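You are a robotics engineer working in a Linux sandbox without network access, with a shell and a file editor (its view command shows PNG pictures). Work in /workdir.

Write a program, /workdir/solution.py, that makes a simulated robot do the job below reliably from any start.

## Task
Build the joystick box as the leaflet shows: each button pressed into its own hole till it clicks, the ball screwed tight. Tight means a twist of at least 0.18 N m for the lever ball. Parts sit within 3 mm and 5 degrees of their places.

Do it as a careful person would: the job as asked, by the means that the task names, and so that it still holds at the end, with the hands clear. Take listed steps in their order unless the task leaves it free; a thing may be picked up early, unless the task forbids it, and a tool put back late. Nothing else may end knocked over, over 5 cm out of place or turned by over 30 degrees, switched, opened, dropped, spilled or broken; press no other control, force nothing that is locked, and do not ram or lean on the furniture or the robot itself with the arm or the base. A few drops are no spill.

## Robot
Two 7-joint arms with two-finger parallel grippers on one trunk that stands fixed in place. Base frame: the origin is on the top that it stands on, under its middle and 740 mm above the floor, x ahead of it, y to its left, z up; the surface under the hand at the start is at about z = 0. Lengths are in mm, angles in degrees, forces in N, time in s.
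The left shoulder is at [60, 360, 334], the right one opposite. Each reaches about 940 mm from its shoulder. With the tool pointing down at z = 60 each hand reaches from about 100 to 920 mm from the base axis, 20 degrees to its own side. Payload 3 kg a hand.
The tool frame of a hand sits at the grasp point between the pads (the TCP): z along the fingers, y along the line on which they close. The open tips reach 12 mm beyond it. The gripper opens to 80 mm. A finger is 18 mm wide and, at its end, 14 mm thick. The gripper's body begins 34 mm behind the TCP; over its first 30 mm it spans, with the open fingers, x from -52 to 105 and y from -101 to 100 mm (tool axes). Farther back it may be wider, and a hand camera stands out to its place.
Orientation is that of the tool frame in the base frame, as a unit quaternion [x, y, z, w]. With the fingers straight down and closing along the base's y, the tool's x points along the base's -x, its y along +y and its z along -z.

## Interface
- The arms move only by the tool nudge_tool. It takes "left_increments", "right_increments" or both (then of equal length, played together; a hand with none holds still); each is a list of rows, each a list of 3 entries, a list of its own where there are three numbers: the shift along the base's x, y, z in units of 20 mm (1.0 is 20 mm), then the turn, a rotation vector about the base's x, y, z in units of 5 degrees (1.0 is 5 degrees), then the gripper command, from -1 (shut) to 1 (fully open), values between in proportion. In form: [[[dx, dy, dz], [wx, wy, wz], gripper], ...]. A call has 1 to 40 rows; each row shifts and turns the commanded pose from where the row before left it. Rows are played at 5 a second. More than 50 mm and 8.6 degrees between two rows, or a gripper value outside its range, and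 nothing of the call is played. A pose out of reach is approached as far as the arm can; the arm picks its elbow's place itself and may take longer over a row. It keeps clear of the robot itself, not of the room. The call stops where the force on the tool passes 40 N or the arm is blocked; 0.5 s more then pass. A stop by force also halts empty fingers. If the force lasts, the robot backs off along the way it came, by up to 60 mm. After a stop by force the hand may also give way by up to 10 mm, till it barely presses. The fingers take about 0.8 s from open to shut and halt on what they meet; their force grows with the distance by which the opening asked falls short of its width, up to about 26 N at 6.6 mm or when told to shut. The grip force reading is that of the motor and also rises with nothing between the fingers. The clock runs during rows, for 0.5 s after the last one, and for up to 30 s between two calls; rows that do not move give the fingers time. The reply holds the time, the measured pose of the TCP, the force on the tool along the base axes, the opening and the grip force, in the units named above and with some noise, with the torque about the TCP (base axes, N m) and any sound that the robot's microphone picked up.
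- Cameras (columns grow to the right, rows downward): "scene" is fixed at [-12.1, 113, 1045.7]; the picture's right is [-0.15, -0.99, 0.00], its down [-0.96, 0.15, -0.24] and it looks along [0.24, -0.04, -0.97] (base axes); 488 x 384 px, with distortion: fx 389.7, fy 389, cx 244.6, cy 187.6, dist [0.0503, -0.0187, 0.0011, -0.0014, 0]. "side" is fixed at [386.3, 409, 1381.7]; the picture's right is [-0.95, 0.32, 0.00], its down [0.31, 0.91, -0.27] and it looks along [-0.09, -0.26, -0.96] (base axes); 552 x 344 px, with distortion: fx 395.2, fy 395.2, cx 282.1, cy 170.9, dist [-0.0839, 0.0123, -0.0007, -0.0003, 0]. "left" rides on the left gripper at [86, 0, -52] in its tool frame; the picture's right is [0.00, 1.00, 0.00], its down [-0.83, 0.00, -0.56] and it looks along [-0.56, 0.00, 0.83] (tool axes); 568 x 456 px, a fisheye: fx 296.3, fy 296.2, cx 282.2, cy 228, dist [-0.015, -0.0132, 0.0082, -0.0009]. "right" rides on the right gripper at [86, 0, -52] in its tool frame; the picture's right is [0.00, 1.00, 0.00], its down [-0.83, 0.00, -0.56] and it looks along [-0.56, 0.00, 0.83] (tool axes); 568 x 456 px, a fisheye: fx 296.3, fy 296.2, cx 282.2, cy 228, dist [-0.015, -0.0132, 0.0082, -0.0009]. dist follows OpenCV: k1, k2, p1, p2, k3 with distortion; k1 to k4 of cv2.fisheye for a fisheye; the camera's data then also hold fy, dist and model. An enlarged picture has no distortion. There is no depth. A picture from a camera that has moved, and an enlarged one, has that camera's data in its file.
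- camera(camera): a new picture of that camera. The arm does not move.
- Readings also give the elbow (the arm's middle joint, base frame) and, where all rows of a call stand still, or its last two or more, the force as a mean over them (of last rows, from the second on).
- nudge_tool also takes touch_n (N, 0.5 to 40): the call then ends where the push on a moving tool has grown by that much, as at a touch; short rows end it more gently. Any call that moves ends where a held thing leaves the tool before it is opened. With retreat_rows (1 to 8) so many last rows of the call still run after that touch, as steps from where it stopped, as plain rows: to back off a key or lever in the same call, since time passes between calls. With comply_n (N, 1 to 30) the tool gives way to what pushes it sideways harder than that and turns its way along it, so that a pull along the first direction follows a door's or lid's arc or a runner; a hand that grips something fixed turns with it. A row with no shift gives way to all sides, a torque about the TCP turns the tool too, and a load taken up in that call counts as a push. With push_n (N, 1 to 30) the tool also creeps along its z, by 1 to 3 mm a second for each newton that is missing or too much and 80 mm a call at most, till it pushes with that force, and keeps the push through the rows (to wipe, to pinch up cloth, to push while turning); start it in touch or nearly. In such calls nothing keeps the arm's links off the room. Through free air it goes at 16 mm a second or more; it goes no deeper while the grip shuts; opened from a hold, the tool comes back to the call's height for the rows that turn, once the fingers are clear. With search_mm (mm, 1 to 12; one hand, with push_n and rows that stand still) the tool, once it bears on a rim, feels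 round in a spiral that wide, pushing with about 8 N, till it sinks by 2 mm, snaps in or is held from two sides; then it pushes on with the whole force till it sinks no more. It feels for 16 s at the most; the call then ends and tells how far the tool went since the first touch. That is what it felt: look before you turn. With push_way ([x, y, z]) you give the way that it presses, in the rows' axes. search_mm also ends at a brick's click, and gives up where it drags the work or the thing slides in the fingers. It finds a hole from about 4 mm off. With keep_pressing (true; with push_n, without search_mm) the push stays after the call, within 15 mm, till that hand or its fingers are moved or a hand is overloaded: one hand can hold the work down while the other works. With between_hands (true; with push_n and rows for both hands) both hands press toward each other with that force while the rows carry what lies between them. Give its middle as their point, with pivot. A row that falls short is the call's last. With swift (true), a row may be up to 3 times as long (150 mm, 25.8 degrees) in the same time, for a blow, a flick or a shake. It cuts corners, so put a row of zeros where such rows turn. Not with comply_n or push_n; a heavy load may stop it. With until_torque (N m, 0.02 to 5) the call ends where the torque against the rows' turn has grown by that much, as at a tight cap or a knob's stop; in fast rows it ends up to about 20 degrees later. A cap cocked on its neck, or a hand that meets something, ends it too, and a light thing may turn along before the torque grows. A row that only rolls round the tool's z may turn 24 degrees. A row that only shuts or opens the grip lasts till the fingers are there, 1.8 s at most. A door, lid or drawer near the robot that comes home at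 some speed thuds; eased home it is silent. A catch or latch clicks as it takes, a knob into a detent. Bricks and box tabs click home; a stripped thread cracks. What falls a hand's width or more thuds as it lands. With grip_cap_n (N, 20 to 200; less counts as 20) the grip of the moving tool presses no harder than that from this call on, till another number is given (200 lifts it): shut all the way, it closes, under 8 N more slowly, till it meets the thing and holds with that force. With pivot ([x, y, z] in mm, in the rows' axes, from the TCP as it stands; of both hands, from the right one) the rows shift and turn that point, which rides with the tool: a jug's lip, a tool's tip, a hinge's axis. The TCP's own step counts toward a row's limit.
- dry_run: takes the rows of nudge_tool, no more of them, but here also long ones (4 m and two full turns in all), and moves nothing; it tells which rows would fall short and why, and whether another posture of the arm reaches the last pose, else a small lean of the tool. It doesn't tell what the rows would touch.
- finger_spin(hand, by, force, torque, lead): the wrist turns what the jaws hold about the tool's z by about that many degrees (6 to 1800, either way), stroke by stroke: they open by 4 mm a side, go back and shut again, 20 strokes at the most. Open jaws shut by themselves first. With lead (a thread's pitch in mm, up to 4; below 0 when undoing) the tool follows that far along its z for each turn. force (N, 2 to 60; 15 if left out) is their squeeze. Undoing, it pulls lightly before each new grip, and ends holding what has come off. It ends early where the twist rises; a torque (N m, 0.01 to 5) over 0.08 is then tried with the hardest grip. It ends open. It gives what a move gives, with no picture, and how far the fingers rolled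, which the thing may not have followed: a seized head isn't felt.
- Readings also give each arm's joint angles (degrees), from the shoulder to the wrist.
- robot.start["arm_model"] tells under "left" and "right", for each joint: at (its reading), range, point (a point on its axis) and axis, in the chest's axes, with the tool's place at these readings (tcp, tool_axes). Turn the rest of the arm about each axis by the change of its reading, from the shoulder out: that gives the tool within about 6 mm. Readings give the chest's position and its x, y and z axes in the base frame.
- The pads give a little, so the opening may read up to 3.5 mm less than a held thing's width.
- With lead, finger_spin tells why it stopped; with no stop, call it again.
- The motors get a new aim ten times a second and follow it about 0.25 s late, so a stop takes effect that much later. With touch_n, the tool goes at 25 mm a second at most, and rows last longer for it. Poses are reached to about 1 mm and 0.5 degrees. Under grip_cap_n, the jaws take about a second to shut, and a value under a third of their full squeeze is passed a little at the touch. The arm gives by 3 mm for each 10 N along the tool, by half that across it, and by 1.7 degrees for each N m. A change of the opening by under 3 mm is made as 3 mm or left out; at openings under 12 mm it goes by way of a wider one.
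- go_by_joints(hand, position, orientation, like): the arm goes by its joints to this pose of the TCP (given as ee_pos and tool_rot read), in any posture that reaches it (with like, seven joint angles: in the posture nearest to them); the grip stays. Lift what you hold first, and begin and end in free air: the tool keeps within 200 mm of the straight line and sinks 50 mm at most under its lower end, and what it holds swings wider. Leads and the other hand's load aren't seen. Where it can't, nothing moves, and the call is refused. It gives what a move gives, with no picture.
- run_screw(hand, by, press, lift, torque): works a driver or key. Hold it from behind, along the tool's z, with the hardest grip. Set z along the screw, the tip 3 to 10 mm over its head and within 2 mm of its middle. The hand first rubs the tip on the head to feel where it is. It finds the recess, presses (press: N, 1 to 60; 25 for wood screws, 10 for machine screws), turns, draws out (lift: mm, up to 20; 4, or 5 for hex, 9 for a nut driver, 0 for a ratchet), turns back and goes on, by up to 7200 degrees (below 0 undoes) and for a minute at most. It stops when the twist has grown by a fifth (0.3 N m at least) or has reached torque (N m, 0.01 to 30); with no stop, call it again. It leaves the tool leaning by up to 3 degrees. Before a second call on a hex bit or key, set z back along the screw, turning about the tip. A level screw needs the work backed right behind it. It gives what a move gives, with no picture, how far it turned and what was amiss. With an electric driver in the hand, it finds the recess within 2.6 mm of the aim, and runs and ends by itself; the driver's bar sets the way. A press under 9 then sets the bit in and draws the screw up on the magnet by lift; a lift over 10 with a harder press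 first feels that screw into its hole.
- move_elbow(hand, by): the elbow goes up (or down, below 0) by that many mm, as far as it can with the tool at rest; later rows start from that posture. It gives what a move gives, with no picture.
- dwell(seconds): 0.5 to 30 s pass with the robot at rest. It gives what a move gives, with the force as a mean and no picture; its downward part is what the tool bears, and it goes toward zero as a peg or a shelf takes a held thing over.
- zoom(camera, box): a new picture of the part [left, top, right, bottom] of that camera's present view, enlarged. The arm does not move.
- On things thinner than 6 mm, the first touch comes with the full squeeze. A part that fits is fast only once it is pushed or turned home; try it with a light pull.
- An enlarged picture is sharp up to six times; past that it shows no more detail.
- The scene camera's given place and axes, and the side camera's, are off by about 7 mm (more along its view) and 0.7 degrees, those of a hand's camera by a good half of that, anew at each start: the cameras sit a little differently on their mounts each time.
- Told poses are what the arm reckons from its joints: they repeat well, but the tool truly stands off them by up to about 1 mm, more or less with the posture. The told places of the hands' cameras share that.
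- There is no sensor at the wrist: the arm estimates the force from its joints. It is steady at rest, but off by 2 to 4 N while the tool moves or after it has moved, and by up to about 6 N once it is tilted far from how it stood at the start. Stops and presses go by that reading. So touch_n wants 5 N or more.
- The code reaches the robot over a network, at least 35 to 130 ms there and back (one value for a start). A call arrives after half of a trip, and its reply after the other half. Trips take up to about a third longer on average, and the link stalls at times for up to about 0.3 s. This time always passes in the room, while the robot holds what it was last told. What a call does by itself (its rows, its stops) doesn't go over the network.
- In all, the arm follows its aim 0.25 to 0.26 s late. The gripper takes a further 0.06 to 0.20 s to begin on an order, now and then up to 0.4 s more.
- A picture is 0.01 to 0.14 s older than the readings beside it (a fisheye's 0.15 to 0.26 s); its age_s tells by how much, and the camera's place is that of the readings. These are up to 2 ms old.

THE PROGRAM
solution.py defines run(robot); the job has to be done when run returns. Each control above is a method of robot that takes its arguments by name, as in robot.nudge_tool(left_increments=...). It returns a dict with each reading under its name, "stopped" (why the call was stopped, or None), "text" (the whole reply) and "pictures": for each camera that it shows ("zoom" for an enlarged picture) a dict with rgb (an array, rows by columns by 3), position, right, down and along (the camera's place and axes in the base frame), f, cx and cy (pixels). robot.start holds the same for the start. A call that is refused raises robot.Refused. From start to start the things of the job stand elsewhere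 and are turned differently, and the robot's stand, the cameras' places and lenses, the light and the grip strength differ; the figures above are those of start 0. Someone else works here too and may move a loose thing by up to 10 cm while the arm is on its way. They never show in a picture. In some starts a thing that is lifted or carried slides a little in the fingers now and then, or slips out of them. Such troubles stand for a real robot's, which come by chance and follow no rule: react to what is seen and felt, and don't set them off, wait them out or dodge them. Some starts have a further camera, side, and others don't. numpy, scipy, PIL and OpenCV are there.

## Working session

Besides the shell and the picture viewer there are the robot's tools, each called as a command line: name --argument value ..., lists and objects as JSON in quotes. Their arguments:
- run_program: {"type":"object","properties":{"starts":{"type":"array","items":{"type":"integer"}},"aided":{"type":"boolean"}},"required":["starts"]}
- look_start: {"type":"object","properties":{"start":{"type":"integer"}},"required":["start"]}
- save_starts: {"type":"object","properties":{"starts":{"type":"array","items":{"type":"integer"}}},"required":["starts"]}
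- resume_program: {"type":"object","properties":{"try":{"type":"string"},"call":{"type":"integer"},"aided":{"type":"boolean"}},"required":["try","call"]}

Start 0 reads:
clock: 0.0
left_ee_pos: [479.7, 289.0, 288.8]
left_tool_rot: [-0.001, 1.0, 0.0, 0.0]
left_force: [0.0, 0.0, 0.0]
left_torque: [0.0, 0.0, 0.0]
left_grip_width: 80.0
left_grasp_force: 0.0
left_joint angles: [6.1, -18.0, 3.4, 144.8, 1.3, 53.1, 8.6]
left_elbow: [40.1, 357.0, 660.1]
right_ee_pos: [607.2, -66.8, 302.0]
right_tool_rot: [0.0, 1.0, 0.0, 0.0]
right_force: [0.0, 0.0, 0.0]
right_torque: [0.0, 0.0, 0.0]
right_grip_width: 80.0
right_grasp_force: 0.0
right_joint angles: [22.9, 14.0, 5.7, 104.7, -1.5, 61.4, 29.2]
right_elbow: [201.1, -292.0, 621.1]
chest position: [-0.1, 0.2, 334.0]
chest axes: [[1.0, 0.0004, 0.0], [-0.0004, 1.0, 0.0], [0.0, 0.0, 1.0]]
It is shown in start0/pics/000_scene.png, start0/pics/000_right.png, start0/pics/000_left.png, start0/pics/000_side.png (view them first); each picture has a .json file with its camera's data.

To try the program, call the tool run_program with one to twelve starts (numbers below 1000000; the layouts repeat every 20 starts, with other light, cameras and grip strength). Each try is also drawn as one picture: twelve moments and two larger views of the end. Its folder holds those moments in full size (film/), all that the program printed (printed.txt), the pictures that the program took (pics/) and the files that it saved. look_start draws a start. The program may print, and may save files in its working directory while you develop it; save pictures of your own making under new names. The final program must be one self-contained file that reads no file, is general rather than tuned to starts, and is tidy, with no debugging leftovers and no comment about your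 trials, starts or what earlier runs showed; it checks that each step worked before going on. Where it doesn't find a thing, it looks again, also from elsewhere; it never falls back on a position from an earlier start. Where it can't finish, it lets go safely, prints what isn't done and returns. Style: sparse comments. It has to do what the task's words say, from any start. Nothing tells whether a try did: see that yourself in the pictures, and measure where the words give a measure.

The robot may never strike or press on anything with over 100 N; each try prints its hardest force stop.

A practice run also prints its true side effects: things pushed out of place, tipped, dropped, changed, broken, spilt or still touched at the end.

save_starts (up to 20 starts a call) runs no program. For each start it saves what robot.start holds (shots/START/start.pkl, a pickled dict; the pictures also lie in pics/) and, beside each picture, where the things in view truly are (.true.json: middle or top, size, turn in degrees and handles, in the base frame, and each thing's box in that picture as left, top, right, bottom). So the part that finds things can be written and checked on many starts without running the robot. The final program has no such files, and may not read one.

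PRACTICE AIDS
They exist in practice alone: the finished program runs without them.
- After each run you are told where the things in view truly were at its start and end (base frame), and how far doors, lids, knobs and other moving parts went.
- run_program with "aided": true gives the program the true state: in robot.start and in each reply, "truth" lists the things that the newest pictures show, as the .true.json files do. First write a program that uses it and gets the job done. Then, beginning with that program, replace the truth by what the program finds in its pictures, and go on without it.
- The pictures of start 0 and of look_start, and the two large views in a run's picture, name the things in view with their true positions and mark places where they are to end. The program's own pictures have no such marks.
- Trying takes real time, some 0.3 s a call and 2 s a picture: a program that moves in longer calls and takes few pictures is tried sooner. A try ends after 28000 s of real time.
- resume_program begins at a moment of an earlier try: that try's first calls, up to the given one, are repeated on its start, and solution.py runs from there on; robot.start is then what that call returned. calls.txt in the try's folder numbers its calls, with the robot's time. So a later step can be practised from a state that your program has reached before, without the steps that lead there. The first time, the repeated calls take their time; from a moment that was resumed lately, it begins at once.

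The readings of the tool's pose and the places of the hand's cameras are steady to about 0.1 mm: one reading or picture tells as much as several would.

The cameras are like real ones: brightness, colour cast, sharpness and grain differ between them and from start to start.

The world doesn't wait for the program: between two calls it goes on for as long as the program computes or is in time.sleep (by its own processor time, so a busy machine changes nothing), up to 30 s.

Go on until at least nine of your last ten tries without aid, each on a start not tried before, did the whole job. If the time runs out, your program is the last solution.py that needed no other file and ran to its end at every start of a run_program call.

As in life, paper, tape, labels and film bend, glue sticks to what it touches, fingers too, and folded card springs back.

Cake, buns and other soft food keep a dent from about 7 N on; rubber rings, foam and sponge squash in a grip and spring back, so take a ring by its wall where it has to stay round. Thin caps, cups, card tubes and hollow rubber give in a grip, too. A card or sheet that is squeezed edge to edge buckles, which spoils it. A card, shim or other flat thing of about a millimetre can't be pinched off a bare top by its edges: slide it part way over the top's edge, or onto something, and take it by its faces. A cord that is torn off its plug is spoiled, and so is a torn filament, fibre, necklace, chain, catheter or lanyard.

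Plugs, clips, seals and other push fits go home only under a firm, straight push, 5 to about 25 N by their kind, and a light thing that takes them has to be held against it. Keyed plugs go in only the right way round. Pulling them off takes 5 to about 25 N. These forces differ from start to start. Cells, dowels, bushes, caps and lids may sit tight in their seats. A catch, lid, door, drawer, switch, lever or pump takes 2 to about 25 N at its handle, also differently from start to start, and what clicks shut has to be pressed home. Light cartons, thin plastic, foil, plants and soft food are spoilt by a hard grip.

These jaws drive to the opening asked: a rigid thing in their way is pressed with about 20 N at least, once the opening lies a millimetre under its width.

```bash
cd /workdir && ls -laR . | head -50 && cat start0/pics/*.json && nproc && python3 -c "import cv2, scipy, numpy, sys; print(cv2.__version__, scipy.__version__, numpy.__version__, sys.version)"
```

```text
.:
total 16
drwxr-xr-x  4 agent agent 4096 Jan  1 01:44 .
drwxr-xr-x 22 root  root  4096 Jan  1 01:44 ..
drwxr-xr-x  2 agent agent 4096 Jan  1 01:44 pics
drwxr-xr-x  3 agent agent 4096 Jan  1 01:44 start0

./pics:
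total 8
drwxr-xr-x 2 agent agent 4096 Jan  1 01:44 .
drwxr-xr-x 4 agent agent 4096 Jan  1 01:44 ..

./start0:
total 12
drwxr-xr-x 3 agent agent 4096 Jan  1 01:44 .
drwxr-xr-x 4 agent agent 4096 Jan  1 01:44 ..
drwxr-xr-x 2 agent agent 4096 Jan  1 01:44 pics

./start0/pics:
total 1376
drwxr-xr-x 2 agent agent   4096 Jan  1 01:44 .
drwxr-xr-x 3 agent agent   4096 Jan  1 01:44 ..
-rw-r--r-- 1 agent agent    270 Jan  1  1970 000_left.json
-rw-r--r-- 1 agent agent 417728 Jan  1  1970 000_left.png
-rw-r--r-- 1 agent agent    267 Jan  1  1970 000_right.json
-rw-r--r-- 1 agent agent 359506 Jan  1  1970 000_right.png
-rw-r--r-- 1 agent agent    276 Jan  1  1970 000_scene.json
-rw-r--r-- 1 agent agent 315710 Jan  1  1970 000_scene.png
-rw-r--r-- 1 agent agent    273 Jan  1  1970 000_side.json
-rw-r--r-- 1 agent agent 283055 Jan  1  1970 000_side.png
{"position": [394.2, 288.0, 340.2], "right": [-0.0022, 1.0, -0.0002], "down": [0.8263, 0.0019, 0.5633], "along": [0.5633, 0.0011, -0.8263], "f": 296.3, "cx": 282.2, "cy": 228.0, "fy": 296.2, "dist": [-0.015, -0.0132, 0.0082, -0.0009], "model": "fisheye", "age_s": 0.236}{"position": [521.2, -66.6, 354.4], "right": [-0.0016, 1.0, 0.0004], "down": [0.827, 0.0011, 0.5622], "along": [0.5622, 0.0013, -0.827], "f": 296.3, "cx": 282.2, "cy": 228.0, "fy": 296.2, "dist": [-0.015, -0.0132, 0.0082, -0.0009], "model": "fisheye", "age_s": 0.196}{"position": [-12.1, 113.0, 1045.7], "right": [-0.1549, -0.9879, 0.0], "down": [-0.9595, 0.1505, -0.2383], "along": [0.2354, -0.0369, -0.9712], "f": 389.7, "cx": 244.6, "cy": 187.6, "fy": 389.0, "dist": [0.0503, -0.0187, 0.0011, -0.0014, 0], "model": "radial", "age_s": 0.118}{"position": [386.3, 409.0, 1381.7], "right": [-0.948, 0.3183, 0.0], "down": [0.3065, 0.913, -0.2694], "along": [-0.0857, -0.2553, -0.963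], "f": 395.2, "cx": 282.1, "cy": 170.9, "fy": 395.2, "dist": [-0.0839, 0.0123, -0.0007, -0.0003, 0], "model": "radial", "age_s": 0.133}2
4.12.0 1.16.1 2.3.5 3.13.15 (main, Aug  5 2026, 12:25:43) [GCC 15.3.0]
```

View /workdir/start0/pics/000_scene.png

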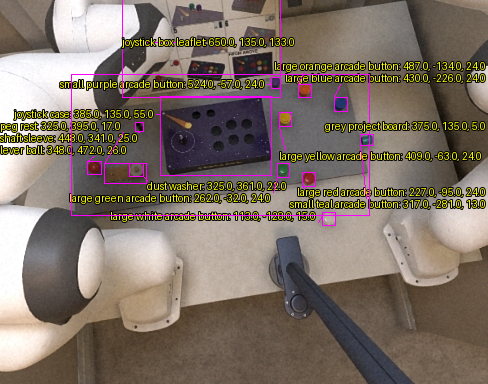

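View /workdir/start0/pics/000_right.png

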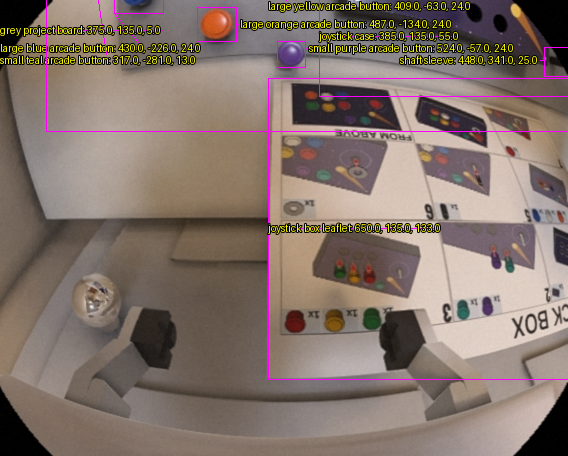

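View /workdir/start0/pics/000_left.png

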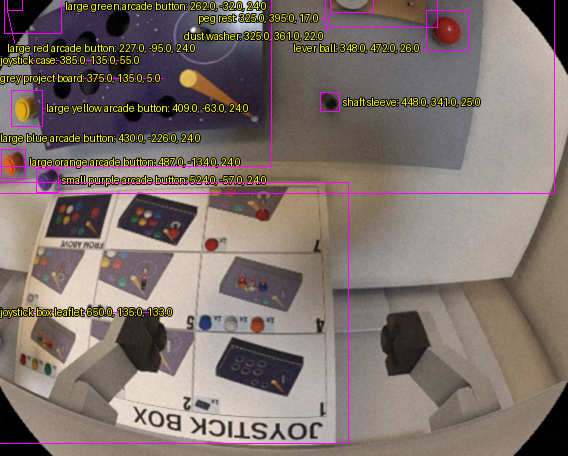

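View /workdir/start0/pics/000_side.png

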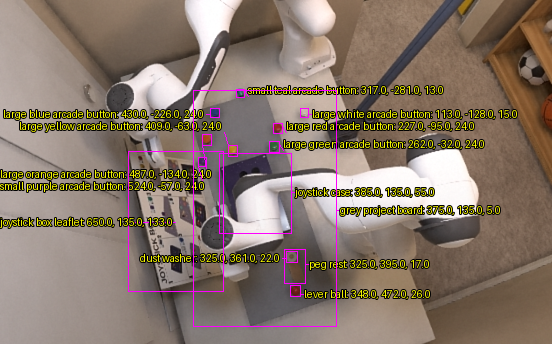

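save_starts --starts '[0,1,2,3,4,5,6,7,8,9,10,11,12,13,14,15,16,17,18,19]'

```text
shots/0: start.pkl, pics/000_scene.true.json, pics/000_right.true.json, pics/000_left.true.json, pics/000_side.true.json
shots/1: start.pkl, pics/000_scene.true.json, pics/000_right.true.json, pics/000_left.true.json, pics/000_side.true.json
shots/2: start.pkl, pics/000_scene.true.json, pics/000_right.true.json, pics/000_left.true.json
shots/3: start.pkl, pics/000_scene.true.json, pics/000_right.true.json, pics/000_left.true.json
shots/4: start.pkl, pics/000_scene.true.json, pics/000_right.true.json, pics/000_left.true.json, pics/000_side.true.json
shots/5: start.pkl, pics/000_scene.true.json, pics/000_right.true.json, pics/000_left.true.json, pics/000_side.true.json
shots/6: start.pkl, pics/000_scene.true.json, pics/000_right.true.json, pics/000_left.true.json, pics/000_side.true.json
shots/7: start.pkl, pics/000_scene.true.json, pics/000_right.true.json, pics/000_left.true.json, pics/000_side.true.json
shots/8: start.pkl, pics/000_scene.true.json, pics/000_right.true.json, pics/000_left.true.json, pics/000_side.true.json
shots/9: start.pkl, pics/000_scene.true.json, pics/000_right.true.json, pics/000_left.true.json, pics/000_side.true.json
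shots/10: start.pkl, pics/000_scene.true.json, pics/000_right.true.json, pics/000_left.true.json, pics/000_side.true.json
shots/11: start.pkl, pics/000_scene.true.json, pics/000_right.true.json, pics/000_left.true.json, pics/000_side.true.json
shots/12: start.pkl, pics/000_scene.true.json, pics/000_right.true.json, pics/000_left.true.json, pics/000_side.true.json
shots/13: start.pkl, pics/000_scene.true.json, pics/000_right.true.json, pics/000_left.true.json, pics/000_side.true.json
shots/14: start.pkl, pics/000_scene.true.json, pics/000_right.true.json, pics/000_left.true.json, pics/000_side.true.json
shots/15: start.pkl, pics/000_scene.true.json, pics/000_right.true.json, pics/000_left.true.json, pics/000_side.true.json
shots/16: start.pkl, pics/000_scene.true.json, pics/000_right.true.json, pics/000_left.true.json, pics/000_side.true.json
shots/17: start.pkl, pics/000_scene.true.json, pics/000_right.true.json, pics/000_left.true.json, pics/000_side.true.json
shots/18: start.pkl, pics/000_scene.true.json, pics/000_right.true.json, pics/000_left.true.json, pics/000_side.true.json
shots/19: start.pkl, pics/000_scene.true.json, pics/000_right.true.json, pics/000_left.true.json, pics/000_side.true.json
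```

```bash
cd /workdir && ls shots/0 shots/0/pics && cat shots/0/pics/000_scene.true.json && python3 -c "
import pickle
s=pickle.load(open('shots/0/start.pkl','rb'))
for k,v in s.items():
    if k=='pictures':
        for c,p in v.items(): print(c,{a:(b.shape if a=='rgb' else b) for a,b in p.items()})
    else: print(k,v)
"
```

```text
shots/0:
pics
start.pkl

shots/0/pics:
000_left.json
000_left.png
000_left.true.json
000_right.json
000_right.png
000_right.true.json
000_scene.json
000_scene.png
000_scene.true.json
000_side.json
000_side.png
000_side.true.json
{"time_s": 0.0, "things": [{"name": "shaft sleeve", "centre": [448.0, 341.0, 25.0], "size": [14.0, 14.0, 32.0], "yaw": 175.0, "tilt": 0, "foot_top_z": [9.0, 41.0], "box": [135, 122, 143, 131]}, {"name": "dust washer", "centre": [325.0, 361.0, 22.0], "size": [38.0, 38.0, 2.0], "yaw": 90.0, "tilt": 0, "foot_top_z": [21.0, 23.0], "box": [129, 163, 143, 176]}, {"name": "large red arcade button", "centre": [227.0, -95.0, 24.0], "size": [34.0, 34.0, 30.0], "yaw": -146.0, "tilt": 0, "foot_top_z": [9.0, 39.0], "box": [302, 172, 315, 186]}, {"name": "large yellow arcade button", "centre": [409.0, -63.0, 24.0], "size": [34.0, 34.0, 30.0], "yaw": -78.0, "tilt": 0, "foot_top_z": [9.0, 39.0], "box": [279, 112, 291, 126]}, {"name": "large green arcade button", "centre": [262.0, -32.0, 24.0], "size": [34.0, 34.0, 30.0], "yaw": 108.0, "tilt": 0, "foot_top_z": [9.0, 39.0], "box": [277, 163, 289, 177]}, {"name": "large blue arcade button", "centre": [430.0, -226.0, 24.0], "size": [34.0, 34.0, 30.0], "yaw": -93.0, "tilt": 0, "foot_top_z": [9.0, 39.0], "box": [334, 97, 347, 111]}, {"name": "large white arcade button", "centre": [113.0, -128.0, 15.0], "size": [34.0, 34.0, 30.0], "yaw": 81.0, "tilt": 0, "foot_top_z": [0.0, 30.0], "box":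 [322, 212, 335, 225]}, {"name": "large orange arcade button", "centre": [487.0, -134.0, 24.0], "size": [34.0, 34.0, 30.0], "yaw": -144.0, "tilt": 0, "foot_top_z": [9.0, 39.0], "box": [298, 84, 311, 97]}, {"name": "small teal arcade button", "centre": [317.0, -281.0, 13.0], "size": [28.0, 28.0, 30.0], "yaw": 169.0, "tilt": 83, "foot_top_z": [-7.0, 34.0], "box": [360, 134, 373, 145]}, {"name": "small purple arcade button", "centre": [524.0, -57.0, 24.0], "size": [28.0, 28.0, 30.0], "yaw": -83.0, "tilt": 0, "foot_top_z": [9.0, 39.0], "box": [271, 77, 280, 88]}, {"name": "lever ball", "centre": [348.0, 472.0, 26.0], "size": [35.0, 35.0, 33.0], "yaw": 154.0, "tilt": 0, "foot_top_z": [9.0, 42.0], "box": [87, 161, 101, 174]}, {"name": "joystick box leaflet", "centre": [650.0, 135.0, 133.0], "size": [420.0, 193.0, 265.0], "yaw": -90.0, "tilt": 0, "foot_top_z": [0.0, 265.0], "box": [122, -10, 280, 97]}, {"name": "joystick case", "centre": [385.0, 135.0, 55.0], "size": [280.0, 170.0, 91.0], "yaw": -90.0, "tilt": 0, "foot_top_z": [9.0, 100.0], "box": [160, 96, 271, 175]}, {"name": "peg rest", "centre": [325.0, 395.0, 17.0], "size": [110.0, 40.0, 16.0], "yaw": -90.0, "tilt": 0, "foot_top_z": [9.0, 25.0], "box": [104, 163, 146, 183]}, {"name": "grey project board", "centre": [375.0, 135.0, 5.0], "size": [800.0, 300.0, 9.0], "yaw": -90.0, "tilt": 0, "foot_top_z": [0.0, 9.0], "box": [71, 74, 369, 215]}]}stopped None
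text clock: 0.0
left_ee_pos: [479.7, 289.0, 288.8]
left_tool_rot: [-0.001, 1.0, 0.0, 0.0]
left_force: [0.0, 0.0, 0.0]
left_torque: [0.0, 0.0, 0.0]
left_grip_width: 80.0
left_grasp_force: 0.0
left_joint angles: [6.1, -18.0, 3.4, 144.8, 1.3, 53.1, 8.6]
left_elbow: [40.1, 357.0, 660.1]
right_ee_pos: [607.2, -66.8, 302.0]
right_tool_rot: [0.0, 1.0, 0.0, 0.0]
right_force: [0.0, 0.0, 0.0]
right_torque: [0.0, 0.0, 0.0]
right_grip_width: 80.0
right_grasp_force: 0.0
right_joint angles: [22.9, 14.0, 5.7, 104.7, -1.5, 61.4, 29.2]
right_elbow: [201.1, -292.0, 621.1]
chest position: [-0.1, 0.2, 334.0]
chest axes: [[1.0, 0.0004, 0.0], [-0.0004, 1.0, 0.0], [0.0, 0.0, 1.0]]
clock 0.0
left_ee_pos [479.7, 289.0, 288.8]
left_tool_rot [-0.001, 1.0, 0.0, 0.0]
left_force [0.0, 0.0, 0.0]
left_torque [0.0, 0.0, 0.0]
left_grip_width 80.0
left_grasp_force 0.0
left_joint angles [6.1, -18.0, 3.4, 144.8, 1.3, 53.1, 8.6]
left_elbow [40.1, 357.0, 660.1]
right_ee_pos [607.2, -66.8, 302.0]
right_tool_rot [0.0, 1.0, 0.0, 0.0]
right_force [0.0, 0.0, 0.0]
right_torque [0.0, 0.0, 0.0]
right_grip_width 80.0
right_grasp_force 0.0
right_joint angles [22.9, 14.0, 5.7, 104.7, -1.5, 61.4, 29.2]
right_elbow [201.1, -292.0, 621.1]
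chest position [-0.1, 0.2, 334.0]
chest axes [[1.0, 0.0004, 0.0], [-0.0004, 1.0, 0.0], [0.0, 0.0, 1.0]]
scene {'position': array([ -12.1,  113. , 1045.7]), 'right': array([-0.1549, -0.9879,  0.    ]), 'down': array([-0.9595,  0.1505, -0.2383]), 'along': array([ 0.2354, -0.0369, -0.9712]), 'f': 389.7, 'cx': 244.6, 'cy': 187.6, 'fy': 389.0, 'dist': array([ 0.0503, -0.0187,  0.0011, -0.0014,  0.    ]), 'model': 'radial', 'age_s': 0.118, 'rgb': (384, 488, 3)}
right {'position': array([521.2, -66.6, 354.4]), 'right': array([-1.6e-03,  1.0e+00,  4.0e-04]), 'down': array([0.827 , 0.0011, 0.5622]), 'along': array([ 0.5622,  0.0013, -0.827 ]), 'f': 296.3, 'cx': 282.2, 'cy': 228.0, 'fy': 296.2, 'dist': array([-0.015 , -0.0132,  0.0082, -0.0009]), 'model': 'fisheye', 'age_s': 0.196, 'rgb': (456, 568, 3)}
left {'position': array([394.2, 288. , 340.2]), 'right': array([-2.2e-03,  1.0e+00, -2.0e-04]), 'down': array([0.8263, 0.0019, 0.5633]), 'along': array([ 0.5633,  0.0011, -0.8263]), 'f': 296.3, 'cx': 282.2, 'cy': 228.0, 'fy': 296.2, 'dist': array([-0.015 , -0.0132,  0.0082, -0.0009]), 'model': 'fisheye', 'age_s': 0.236, 'rgb': (456, 568, 3)}
side {'position': array([ 386.3,  409. , 1381.7]), 'right': array([-0.948 ,  0.3183,  0.    ]), 'down': array([ 0.3065,  0.913 , -0.2694]), 'along': array([-0.0857, -0.2553, -0.963 ]), 'f': 395.2, 'cx': 282.1, 'cy': 170.9, 'fy': 395.2, 'dist': array([-0.0839,  0.0123, -0.0007, -0.0003,  0.    ]), 'model': 'radial', 'age_s': 0.133, 'rgb': (344, 552, 3)}
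arm_model {'left': {'at': [6.14, -18.03, 3.41, 144.84, 1.32, 53.14, 8.64], 'range': [[-164.0, 164.0], [-99.0, 99.0], [-164.0, 164.0], [6.0, 174.0], [-164.0, 164.0], [-33.0, 179.0], [-209.0, 119.0]], 'point': [[60.0, 360.0, 0.0], [60.0, 360.0, 0.0], [-37.3, 370.5, 300.5], [40.1, 357.2, 326.0], [392.6, 302.0, 161.8], [392.6, 302.0, 161.8], [479.6, 288.9, 54.9]], 'axis': [[0.0, 0.0, -1.0], [0.107, 0.9943, 0.0], [0.3078, -0.0331, -0.9509], [0.163, 0.9865, 0.0184], [-0.7914, 0.1196, 0.5995], [0.1494, 0.9888, -0.0001], [-0.0006, 0.0002, 1.0]], 'slides': [False, False, False, False, False, False, False], 'tcp': [479.7, 288.8, -45.1], 'tool_axes': [[-1.0, -0.0009, -0.0006], [-0.0009, 1.0, -0.0002], [0.0006, -0.0002, -1.0]]}, 'right': {'at': [22.92, 14.0, 5.68, 104.72, -1.53, 61.36, 29.17], 'range': [[-164.0, 164.0], [-99.0, 99.0], [-164.0, 164.0], [6.0, 174.0], [-164.0, 164.0], [-33.0, 179.0], [-209.0, 119.0]], 'point': [[60.0, -360.0, 0.0], [60.0, -360.0, 0.0], [130.4, -330.2, 306.6], [200.6, -291.7, 286.8], [530.4, -110.0, 175.1], [530.4, -110.0, 175.1], [607.2, -67.1, 68.0]], 'axis': [[0.0, 0.0, 1.0], [-0.3895, 0.921, 0.0], [0.2228, 0.0942, 0.9703], [-0.476, 0.8791, 0.0239], [0.7662, 0.4279, -0.4794], [-0.4874, 0.8732, 0.0006], [-0.0005, 0.0004, -1.0]], 'slides': [False, False, False, False, False, False, False], 'tcp': [607.2, -67.1, -32.0], 'tool_axes': [[-1.0, 0.0, 0.0005], [0.0, 1.0, 0.0004], [-0.0005, 0.0004, -1.0]]}}
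```

```bash
cd /workdir && mkdir -p my && python3 -c "
import pickle,numpy as np
from PIL import Image
for g in range(2):
  ims=[]
  for i in range(g*10,g*10+10):
    s=pickle.load(open(f'shots/{i}/start.pkl','rb'))
    im=Image.fromarray(s['pictures']['scene']['rgb']); print(i,im.size, s['pictures']['scene']['position'], s['pictures']['scene']['f'], s['left_ee_pos'], s['right_ee_pos'])
    ims.append(im)
  W=Image.new('RGB',(4*500,3*400))
  for k,im in enumerate(ims):
    im.thumbnail((500,400))
    W.paste(im,((k%4)*500,(k//4)*400))
  W.save(f'my/scenes{g}.png')
"
```

```text
0 (488, 384) [ -12.1  113.  1045.7] 389.7 [479.7, 289.0, 288.8] [607.2, -66.8, 302.0]
1 (488, 384) [  80.5 -195.1 1064.1] 325.8 [552.7, 245.8, 303.3] [552.4, -246.3, 364.9]
2 (488, 384) [ 114.4  175.4 1105.7] 433.2 [551.0, 356.5, 355.6] [632.0, -176.3, 367.1]
3 (488, 384) [ 109.5   69.  1118.6] 454.4 [608.3, 217.2, 356.1] [645.4, -249.2, 316.4]
4 (488, 384) [ -98.5 -308.4  962.5] 312.3 [598.0, 305.1, 358.1] [637.3, -214.8, 284.1]
5 (488, 384) [ 107.5  -14.4 1078.5] 432.1 [529.9, 264.5, 306.5] [621.0, -273.4, 340.2]
6 (488, 384) [ -96.9   64.6 1083.2] 506.2 [609.6, 117.1, 324.5] [545.2, -435.8, 264.2]
7 (488, 384) [-92.5  -1.5 886.5] 208.3 [477.3, 214.5, 282.9] [518.4, -211.1, 262.8]
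8 (488, 384) [426.2 606.7 830. ] 519.9 [641.1, 163.6, 326.9] [497.9, -289.2, 281.3]
9 (488, 384) [-182.9  465.7  785.5] 410.9 [650.3, 46.6, 355.6] [585.5, -352.0, 277.4]
10 (488, 384) [  41.9  -99.1 1101.4] 443.1 [530.9, 178.0, 303.9] [605.2, -325.8, 285.5]
11 (488, 384) [-93.7   8.  885.8] 208.4 [521.8, 341.5, 360.5] [514.1, -76.0, 364.4]
12 (488, 384) [ -10.   -25.8 1050.2] 346.5 [631.5, 272.6, 328.8] [589.6, -218.5, 304.0]
13 (488, 384) [  91.1  -96.9 1111.4] 426.7 [558.2, 55.9, 355.7] [508.5, -417.3, 371.4]
14 (488, 384) [-110.4 -140.9 1067.7] 348.9 [493.8, 229.8, 272.9] [510.1, -258.4, 362.2]
15 (488, 384) [ 583.2 -443.5  879.5] 449.9 [587.4, 214.0, 352.4] [558.3, -263.1, 326.7]
16 (488, 384) [ 91.4 619.5 837.5] 519.9 [459.8, 320.3, 338.9] [493.5, -175.9, 350.4]
17 (488, 384) [-177.6  -39.5 1377.1] 519.9 [598.4, 253.9, 356.9] [490.1, -209.7, 349.7]
18 (488, 384) [  24.3   31.5 1100.7] 392.3 [470.3, 292.0, 358.4] [651.4, -164.2, 366.3]
19 (488, 384) [  74.6  -56.7 1116.4] 338.7 [571.9, 209.3, 307.3] [542.3, -257.3, 353.3]
```

View /workdir/my/scenes0.png

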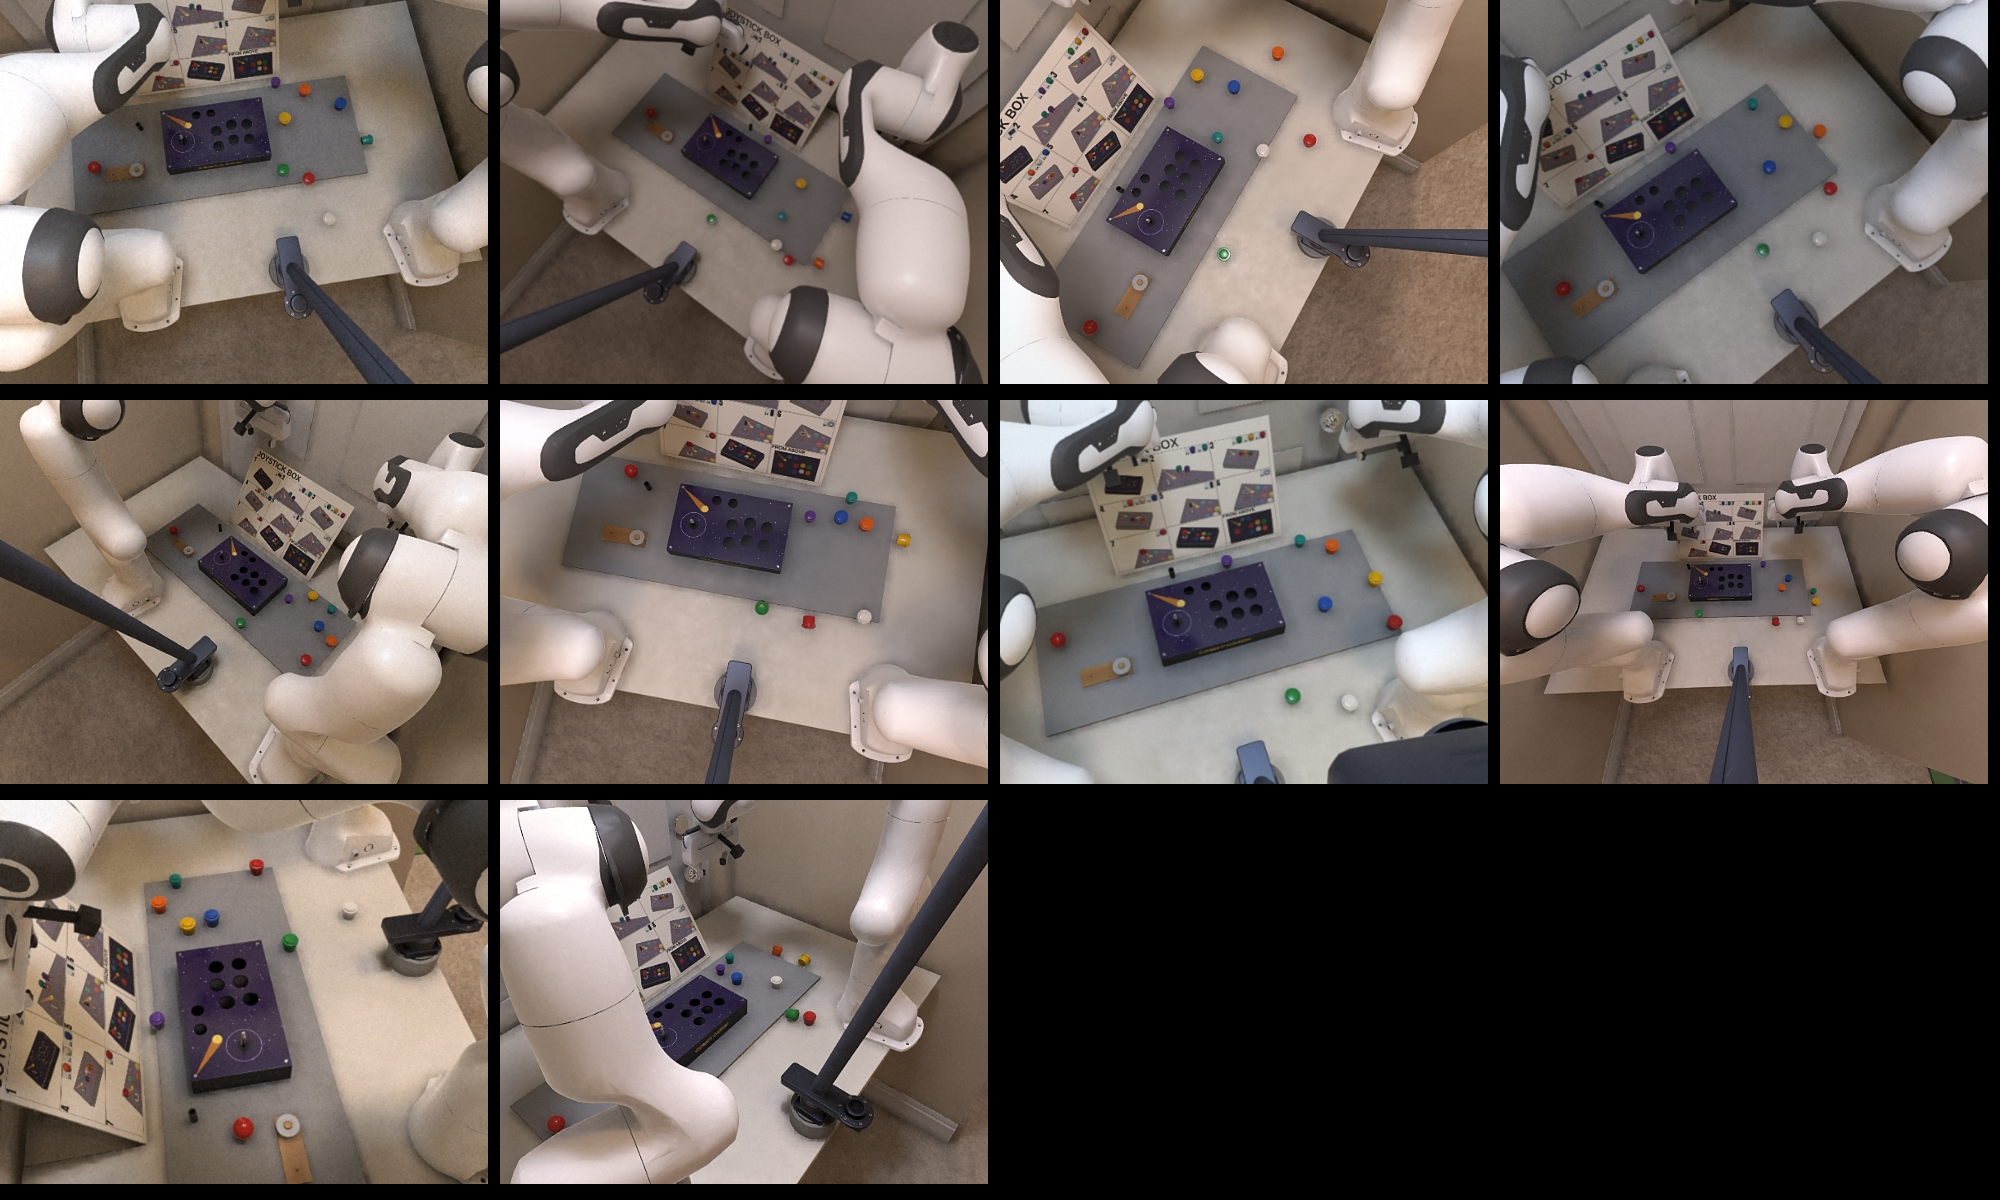

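View /workdir/my/scenes1.png

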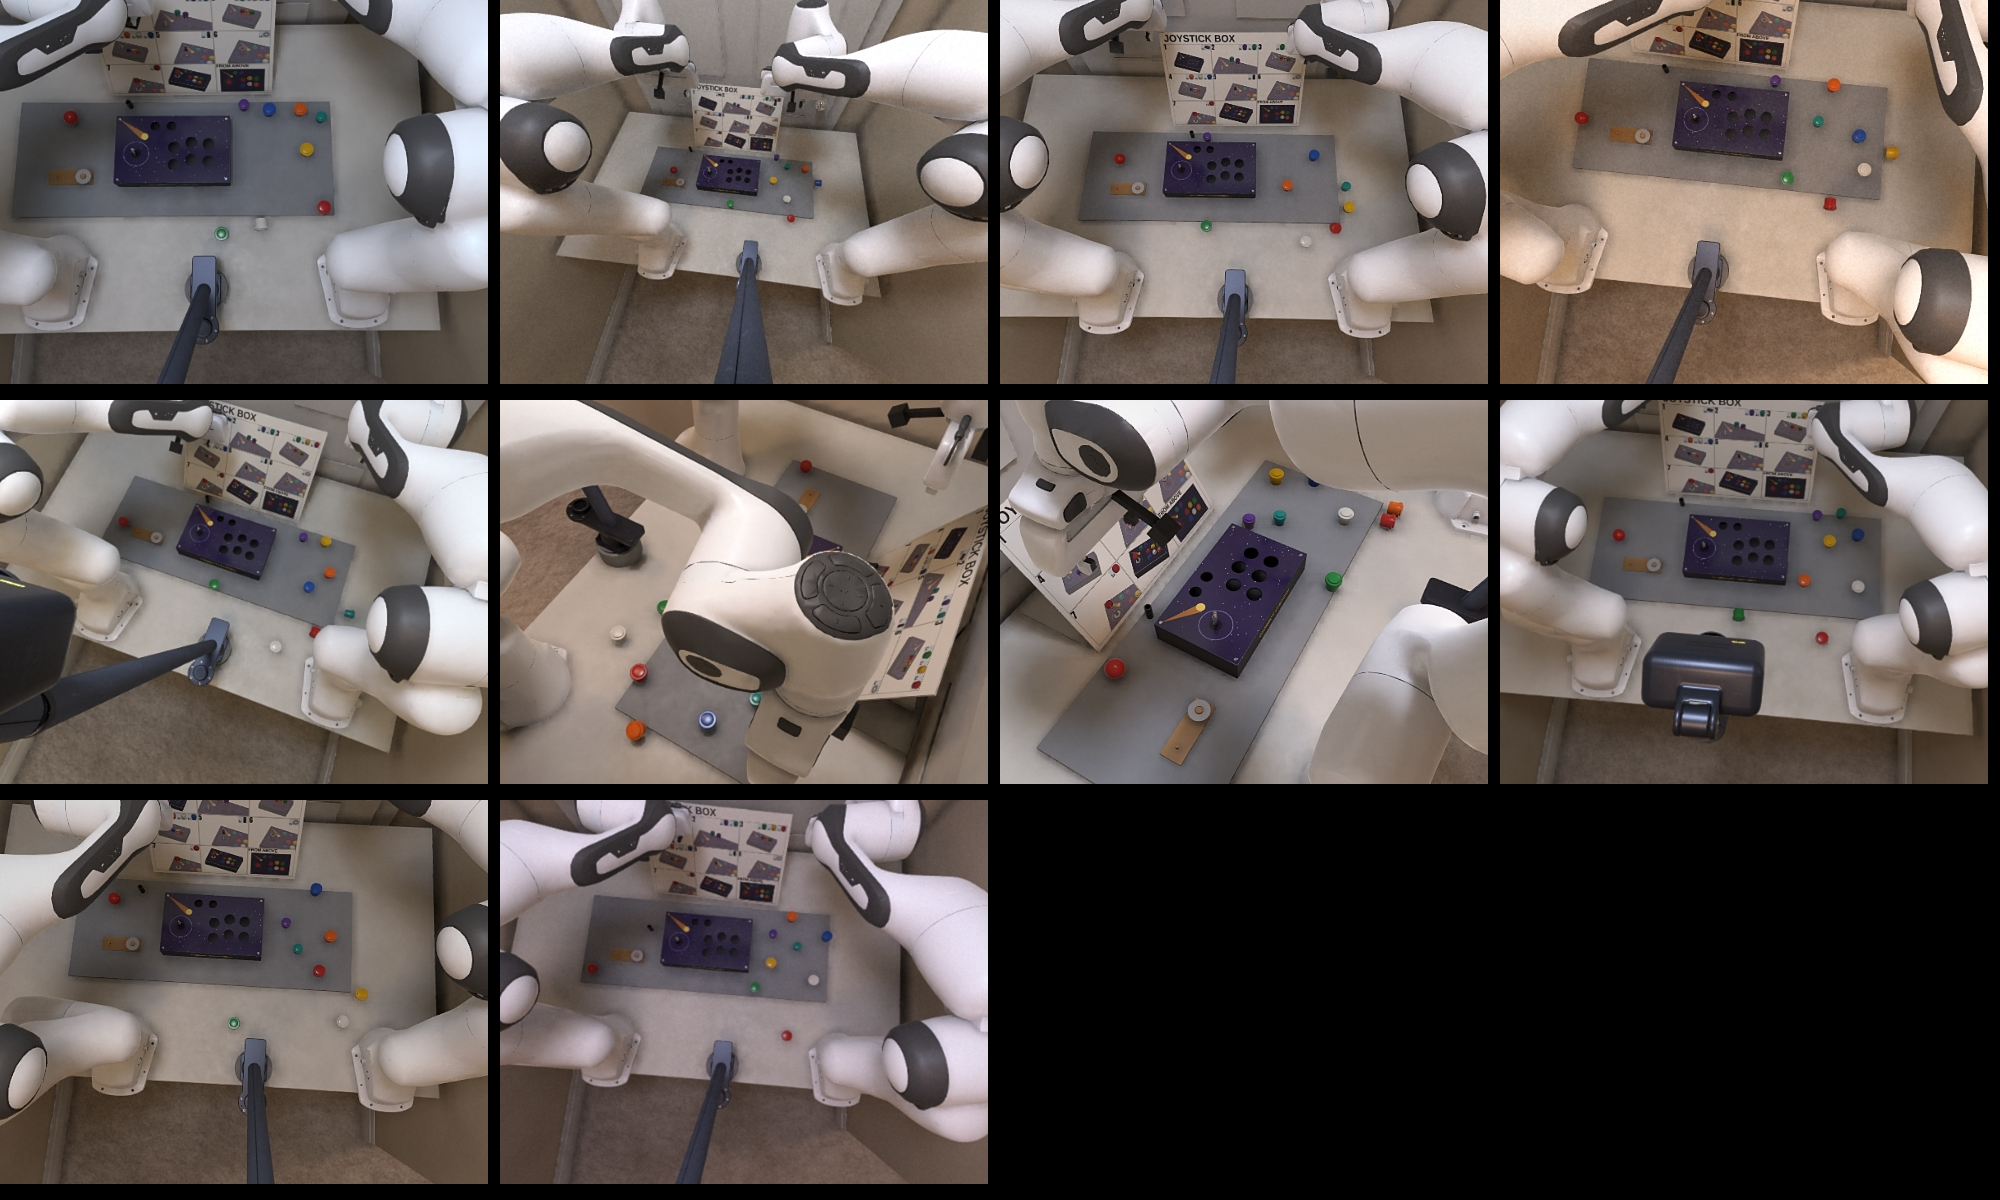

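```bash
cd /workdir && cat > my/truth.py <<'E'
import json,glob
def truth(i):
    d={}
    for f in glob.glob(f'/workdir/shots/{i}/pics/*.true.json'):
        for t in json.load(open(f))['things']: d[t['name']]=t
    return d
E
python3 -c "
import sys; sys.path.insert(0,'my')
from truth import *
for i in range(20):
    print('---',i)
    for n,t in sorted(truth(i).items()):
        print('  ',n,t['centre'],t['size'],t['yaw'],t['tilt'],t['foot_top_z'],{k:v for k,v in t.items() if k not in ('name','centre','size','yaw','tilt','foot_top_z','box')} or '')
" > my/alltruth.txt; head -150 my/alltruth.txt | sed 's/\.0//g; s/ arcade button//'
```

```text
--- 0
   dust washer [325, 361, 22] [38, 38, 2] 90 0 [21, 23] 
   grey project board [375, 135, 5] [800, 300, 9] -90 0 [0, 9] 
   joystick box leaflet [650, 135, 133] [420, 193, 265] -90 0 [0, 265] 
   joystick case [385, 135, 55] [280, 170, 91] -90 0 [9, 100] 
   large blue [430, -226, 24] [34, 34, 30] -93 0 [9, 39] 
   large green [262, -32, 24] [34, 34, 30] 108 0 [9, 39] 
   large orange [487, -134, 24] [34, 34, 30] -144 0 [9, 39] 
   large red [227, -95, 24] [34, 34, 30] -146 0 [9, 39] 
   large white [113, -128, 15] [34, 34, 30] 81 0 [0, 30] 
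   large yellow [409, -63, 24] [34, 34, 30] -78 0 [9, 39] 
   lever ball [348, 472, 26] [35, 35, 33] 154 0 [9, 42] 
   peg rest [325, 395, 17] [110, 40, 16] -90 0 [9, 25] 
   shaft sleeve [448, 341, 25] [14, 14, 32] 175 0 [9, 41] 
   small purple [524, -57, 24] [28, 28, 30] -83 0 [9, 39] 
   small teal [317, -281, 13] [28, 28, 30] 169 83 [-7, 34] 
--- 1
   dust washer [325, 311, 22] [38, 38, 2] 90 0 [21, 23] 
   grey project board [375, 85, 5] [800, 300, 9] -90 0 [0, 9] 
   joystick box leaflet [648, 115, 133] [420, 193, 265] -91 0 [0, 265] 
   joystick case [385, 85, 55] [280, 170, 91] -90 0 [9, 100] 
   large blue [433, -342, 16] [34, 34, 30] -168 83 [-9, 42] 
   large green [177, 11, 15] [34, 34, 30] 27 0 [0, 30] 
   large orange [257, -345, 16] [34, 34, 30] -166 82 [-9, 42] 
   large red [210, -262, 15] [34, 34, 30] 150 0 [0, 30] 
   large white [227, -206, 24] [34, 34, 30] 78 0 [9, 39] 
   large yellow [440, -162, 24] [34, 34, 30] -165 0 [9, 39] 
   lever ball [363, 412, 26] [35, 35, 33] -70 0 [9, 42] 
   peg rest [325, 345, 17] [110, 40, 16] -90 0 [9, 25] 
   shaft sleeve [516, 91, 25] [14, 14, 32] 170 0 [9, 41] 
   small purple [512, 16, 24] [28, 28, 30] -107 0 [9, 39] 
   small teal [314, -171, 24] [28, 28, 30] 160 0 [9, 39] 
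--- 2
   dust washer [325, 311, 22] [38, 38, 2] 90 0 [21, 23] 
   joystick box leaflet [647, 78, 133] [420, 193, 265] -90 0 [0, 265] 
   large blue [383, -243, 24] [34, 34, 30] -16 0 [9, 39] 
   large green [183, 151, 15] [34, 34, 30] -155 0 [0, 30] 
   large orange [331, -392, 15] [34, 34, 30] -38 0 [0, 30] 
   large red [138, -215, 15] [34, 34, 30] 88 0 [0, 30] 
   large white [229, -127, 24] [34, 34, 30] 19 0 [9, 39] 
   large yellow [484, -222, 24] [34, 34, 30] 144 0 [9, 39] 
   lever ball [370, 455, 26] [35, 35, 33] 135 0 [9, 42] 
   peg rest [325, 345, 17] [110, 40, 16] -90 0 [9, 25] 
   shaft sleeve [492, 142, 25] [14, 14, 32] -13 0 [9, 41] 
   small purple [508, -119, 24] [28, 28, 30] -158 0 [9, 39] 
   small teal [349, -100, 24] [28, 28, 30] -21 0 [9, 39] 
--- 3
   dust washer [325, 311, 22] [38, 38, 2] 90 0 [21, 23] 
   grey project board [375, 85, 5] [800, 300, 9] -90 0 [0, 9] 
   joystick box leaflet [650, 85, 133] [420, 193, 265] -90 0 [0, 265] 
   joystick case [385, 85, 55] [280, 170, 91] -90 0 [9, 100] 
   large blue [331, -175, 24] [34, 34, 30] 1 0 [9, 39] 
   large green [176, -37, 15] [34, 34, 30] -112 0 [0, 30] 
   large orange [332, -339, 15] [34, 34, 30] 44 0 [0, 30] 
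   large red [198, -265, 15] [34, 34, 30] -46 0 [0, 30] 
   large white [116, -164, 15] [34, 34, 30] 163 0 [0, 30] 
   large yellow [402, -281, 24] [34, 34, 30] 164 0 [9, 39] 
   lever ball [383, 389, 26] [35, 35, 33] -13 0 [9, 42] 
   shaft sleeve [505, 216, 25] [14, 14, 32] 128 0 [9, 41] 
   small purple [520, -6, 24] [28, 28, 30] -116 0 [9, 39] 
   small teal [492, -244, 24] [28, 28, 30] -8 0 [9, 39] 
--- 4
   dust washer [275, 361, 22] [38, 38, 2] 90 0 [21, 23] 
   joystick box leaflet [593, 160, 133] [420, 193, 265] -91 0 [0, 265] 
   large blue [367, -185, 24] [34, 34, 30] -64 0 [9, 39] 
   large green [197, 5, 24] [34, 34, 30] -168 0 [9, 39] 
   large orange [352, -244, 24] [34, 34, 30] 178 0 [9, 39] 
   large red [248, -225, 24] [34, 34, 30] -15 0 [9, 39] 
   large white [145, -215, 15] [34, 34, 30] 167 0 [0, 30] 
   large yellow [442, -101, 24] [34, 34, 30] 140 0 [9, 39] 
   lever ball [298, 477, 26] [35, 35, 33] -164 0 [9, 42] 
   shaft sleeve [434, 355, 25] [14, 14, 32] 110 0 [9, 41] 
   small purple [377, -49, 24] [28, 28, 30] -45 0 [9, 39] 
   small teal [446, -177, 24] [28, 28, 30] 38 0 [9, 39] 
--- 5
   dust washer [325, 311, 22] [38, 38, 2] 90 0 [21, 23] 
   grey project board [375, 85, 5] [800, 300, 9] -90 0 [0, 9] 
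   joystick box leaflet [646, 89, 133] [420, 193, 265] -91 0 [0, 265] 
   joystick case [385, 85, 55] [280, 170, 91] -90 0 [9, 100] 
   large blue [466, -179, 24] [34, 34, 30] -169 0 [9, 39] 
   large green [210, -26, 19] [34, 34, 30] 100 23 [-3, 40] 
   large orange [459, -243, 24] [34, 34, 30] -26 0 [9, 39] 
   large red [194, -145, 16] [34, 34, 30] 58 83 [-5, 37] 
   large white [231, -271, 24] [34, 34, 30] -82 0 [9, 39] 
   large yellow [440, -343, 16] [34, 34, 30] -172 82 [-9, 42] 
   lever ball [490, 361, 26] [35, 35, 33] -60 0 [9, 42] 
   peg rest [325, 345, 17] [110, 40, 16] -90 0 [9, 25] 
   shaft sleeve [459, 311, 25] [14, 14, 32] 154 0 [9, 41] 
   small purple [454, -103, 24] [28, 28, 30] 81 0 [9, 39] 
   small teal [520, -197, 24] [28, 28, 30] -86 0 [9, 39] 
--- 6
   dust washer [325, 211, 22] [38, 38, 2] 90 0 [21, 23] 
   grey project board [375, -15, 5] [800, 300, 9] -90 0 [0, 9] 
   joystick box leaflet [656, -27, 133] [420, 193, 265] -90 0 [0, 265] 
   joystick case [385, -15, 55] [280, 170, 91] -90 0 [9, 100] 
   large blue [336, -265, 24] [34, 34, 30] -119 0 [9, 39] 
   large green [155, -122, 15] [34, 34, 30] 83 0 [0, 30] 
   large orange [480, -339, 24] [34, 34, 30] 81 0 [9, 39] 
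   large red [248, -399, 24] [34, 34, 30] -180 0 [9, 39] 
   large white [108, -232, 15] [34, 34, 30] 30 0 [0, 30] 
   large yellow [365, -403, 24] [34, 34, 30] -41 0 [9, 39] 
   lever ball [424, 333, 26] [35, 35, 33] -70 0 [9, 42] 
   peg rest [325, 245, 17] [110, 40, 16] -90 0 [9, 25] 
   shaft sleeve [519, 55, 25] [14, 14, 32] 80 0 [9, 41] 
   small purple [512, -79, 24] [28, 28, 30] -70 0 [9, 39] 
   small teal [518, -269, 24] [28, 28, 30] 78 0 [9, 39] 
--- 7
   dust washer [325, 311, 22] [38, 38, 2] 90 0 [21, 23] 
   grey project board [375, 85, 5] [800, 300, 9] -90 0 [0, 9] 
   joystick box leaflet [641, 95, 133] [420, 193, 265] -90 0 [0, 265] 
   joystick case [385, 85, 55] [280, 170, 91] -90 0 [9, 100] 
   large blue [405, -232, 24] [34, 34, 30] -5 0 [9, 39] 
   large green [235, 178, 24] [34, 34, 30] -65 0 [9, 39] 
   large orange [353, -196, 24] [34, 34, 30] 109 0 [9, 39] 
   large red [194, -153, 16] [34, 34, 30] -108 83 [-8, 41] 
   large white [195, -259, 16] [34, 34, 30] -105 83 [-8, 41] 
   large yellow [283, -342, 15] [34, 34, 30] 109 0 [0, 30] 
   lever ball [365, 451, 26] [35, 35, 33] -131 0 [9, 42] 
   peg rest [325, 345, 17] [110, 40, 16] -90 0 [9, 25] 
   shaft sleeve [480, 247, 25] [14, 14, 32] -84 0 [9, 41] 
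   small purple [487, -117, 24] [28, 28, 30] 47 0 [9, 39] 
   small teal [338, -340, 15] [28, 28, 30] -40 0 [0, 30] 
--- 8
   dust washer [325, 311, 22] [38, 38, 2] 90 0 [21, 23] 
   grey project board [375, 85, 5] [800, 300, 9] -90 0 [0, 9] 
   joystick box leaflet [650, 85, 133] [420, 193, 265] -90 0 [0, 265] 
   joystick case [385, 85, 55] [280, 170, 91] -90 0 [9, 100] 
   large blue [386, -162, 24] [34, 34, 30] -116 0 [9, 39] 
   large green [238, -65, 24] [34, 34, 30] 73 0 [9, 39] 
   large orange [494, -222, 24] [34, 34, 30] 34 0 [9, 39] 
   large red [264, -302, 24] [34, 34, 30] -85 0 [9, 39] 
   large white [90, -137, 15] [34, 34, 30] 2 0 [0, 30] 
   large yellow [439, -148, 24] [34, 34, 30] -93 0 [9, 39] 
   lever ball [397, 304, 26] [35, 35, 33] -163 0 [9, 42] 
   shaft sleeve [474, 269, 25] [14, 14, 32] 5 0 [9, 41] 
   small purple [519, 76, 24] [28, 28, 30] -109 0 [9, 39] 
   small teal [452, -290, 24] [28, 28, 30] 119 0 [9, 39] 
--- 9
   dust washer [325, 211, 22] [38, 38, 2] 90 0 [21, 23] 
   joystick box leaflet [647, -80, 133] [420, 193, 265] -88 0 [0, 265] 
   joystick case [385, -15, 55] [280, 170, 91] -90 0 [9, 100] 
   large blue [404, -236, 24] [34, 34, 30] -145 0 [9, 39] 
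   large green [198, -221, 16] [34, 34, 30] -78 83 [-9, 42] 
   large orange [397, -430, 19] [34, 34, 30] -103 23 [-3, 41] 
   large red [156, -237, 15] [34, 34, 30] -57 0 [0, 30] 
   large white [304, -294, 24] [34, 34, 30] -149 0 [9, 39] 
   large yellow [303, -445, 16] [34, 34, 30] 3 83 [-8, 41] 
   lever ball [396, 351, 26] [35, 35, 33] 56 0 [9, 42] 
   shaft sleeve [417, 148, 25] [14, 14, 32] -15 0 [9, 41] 
   small purple [469, -238, 24] [28, 28, 30] 65 0 [9, 39] 
```

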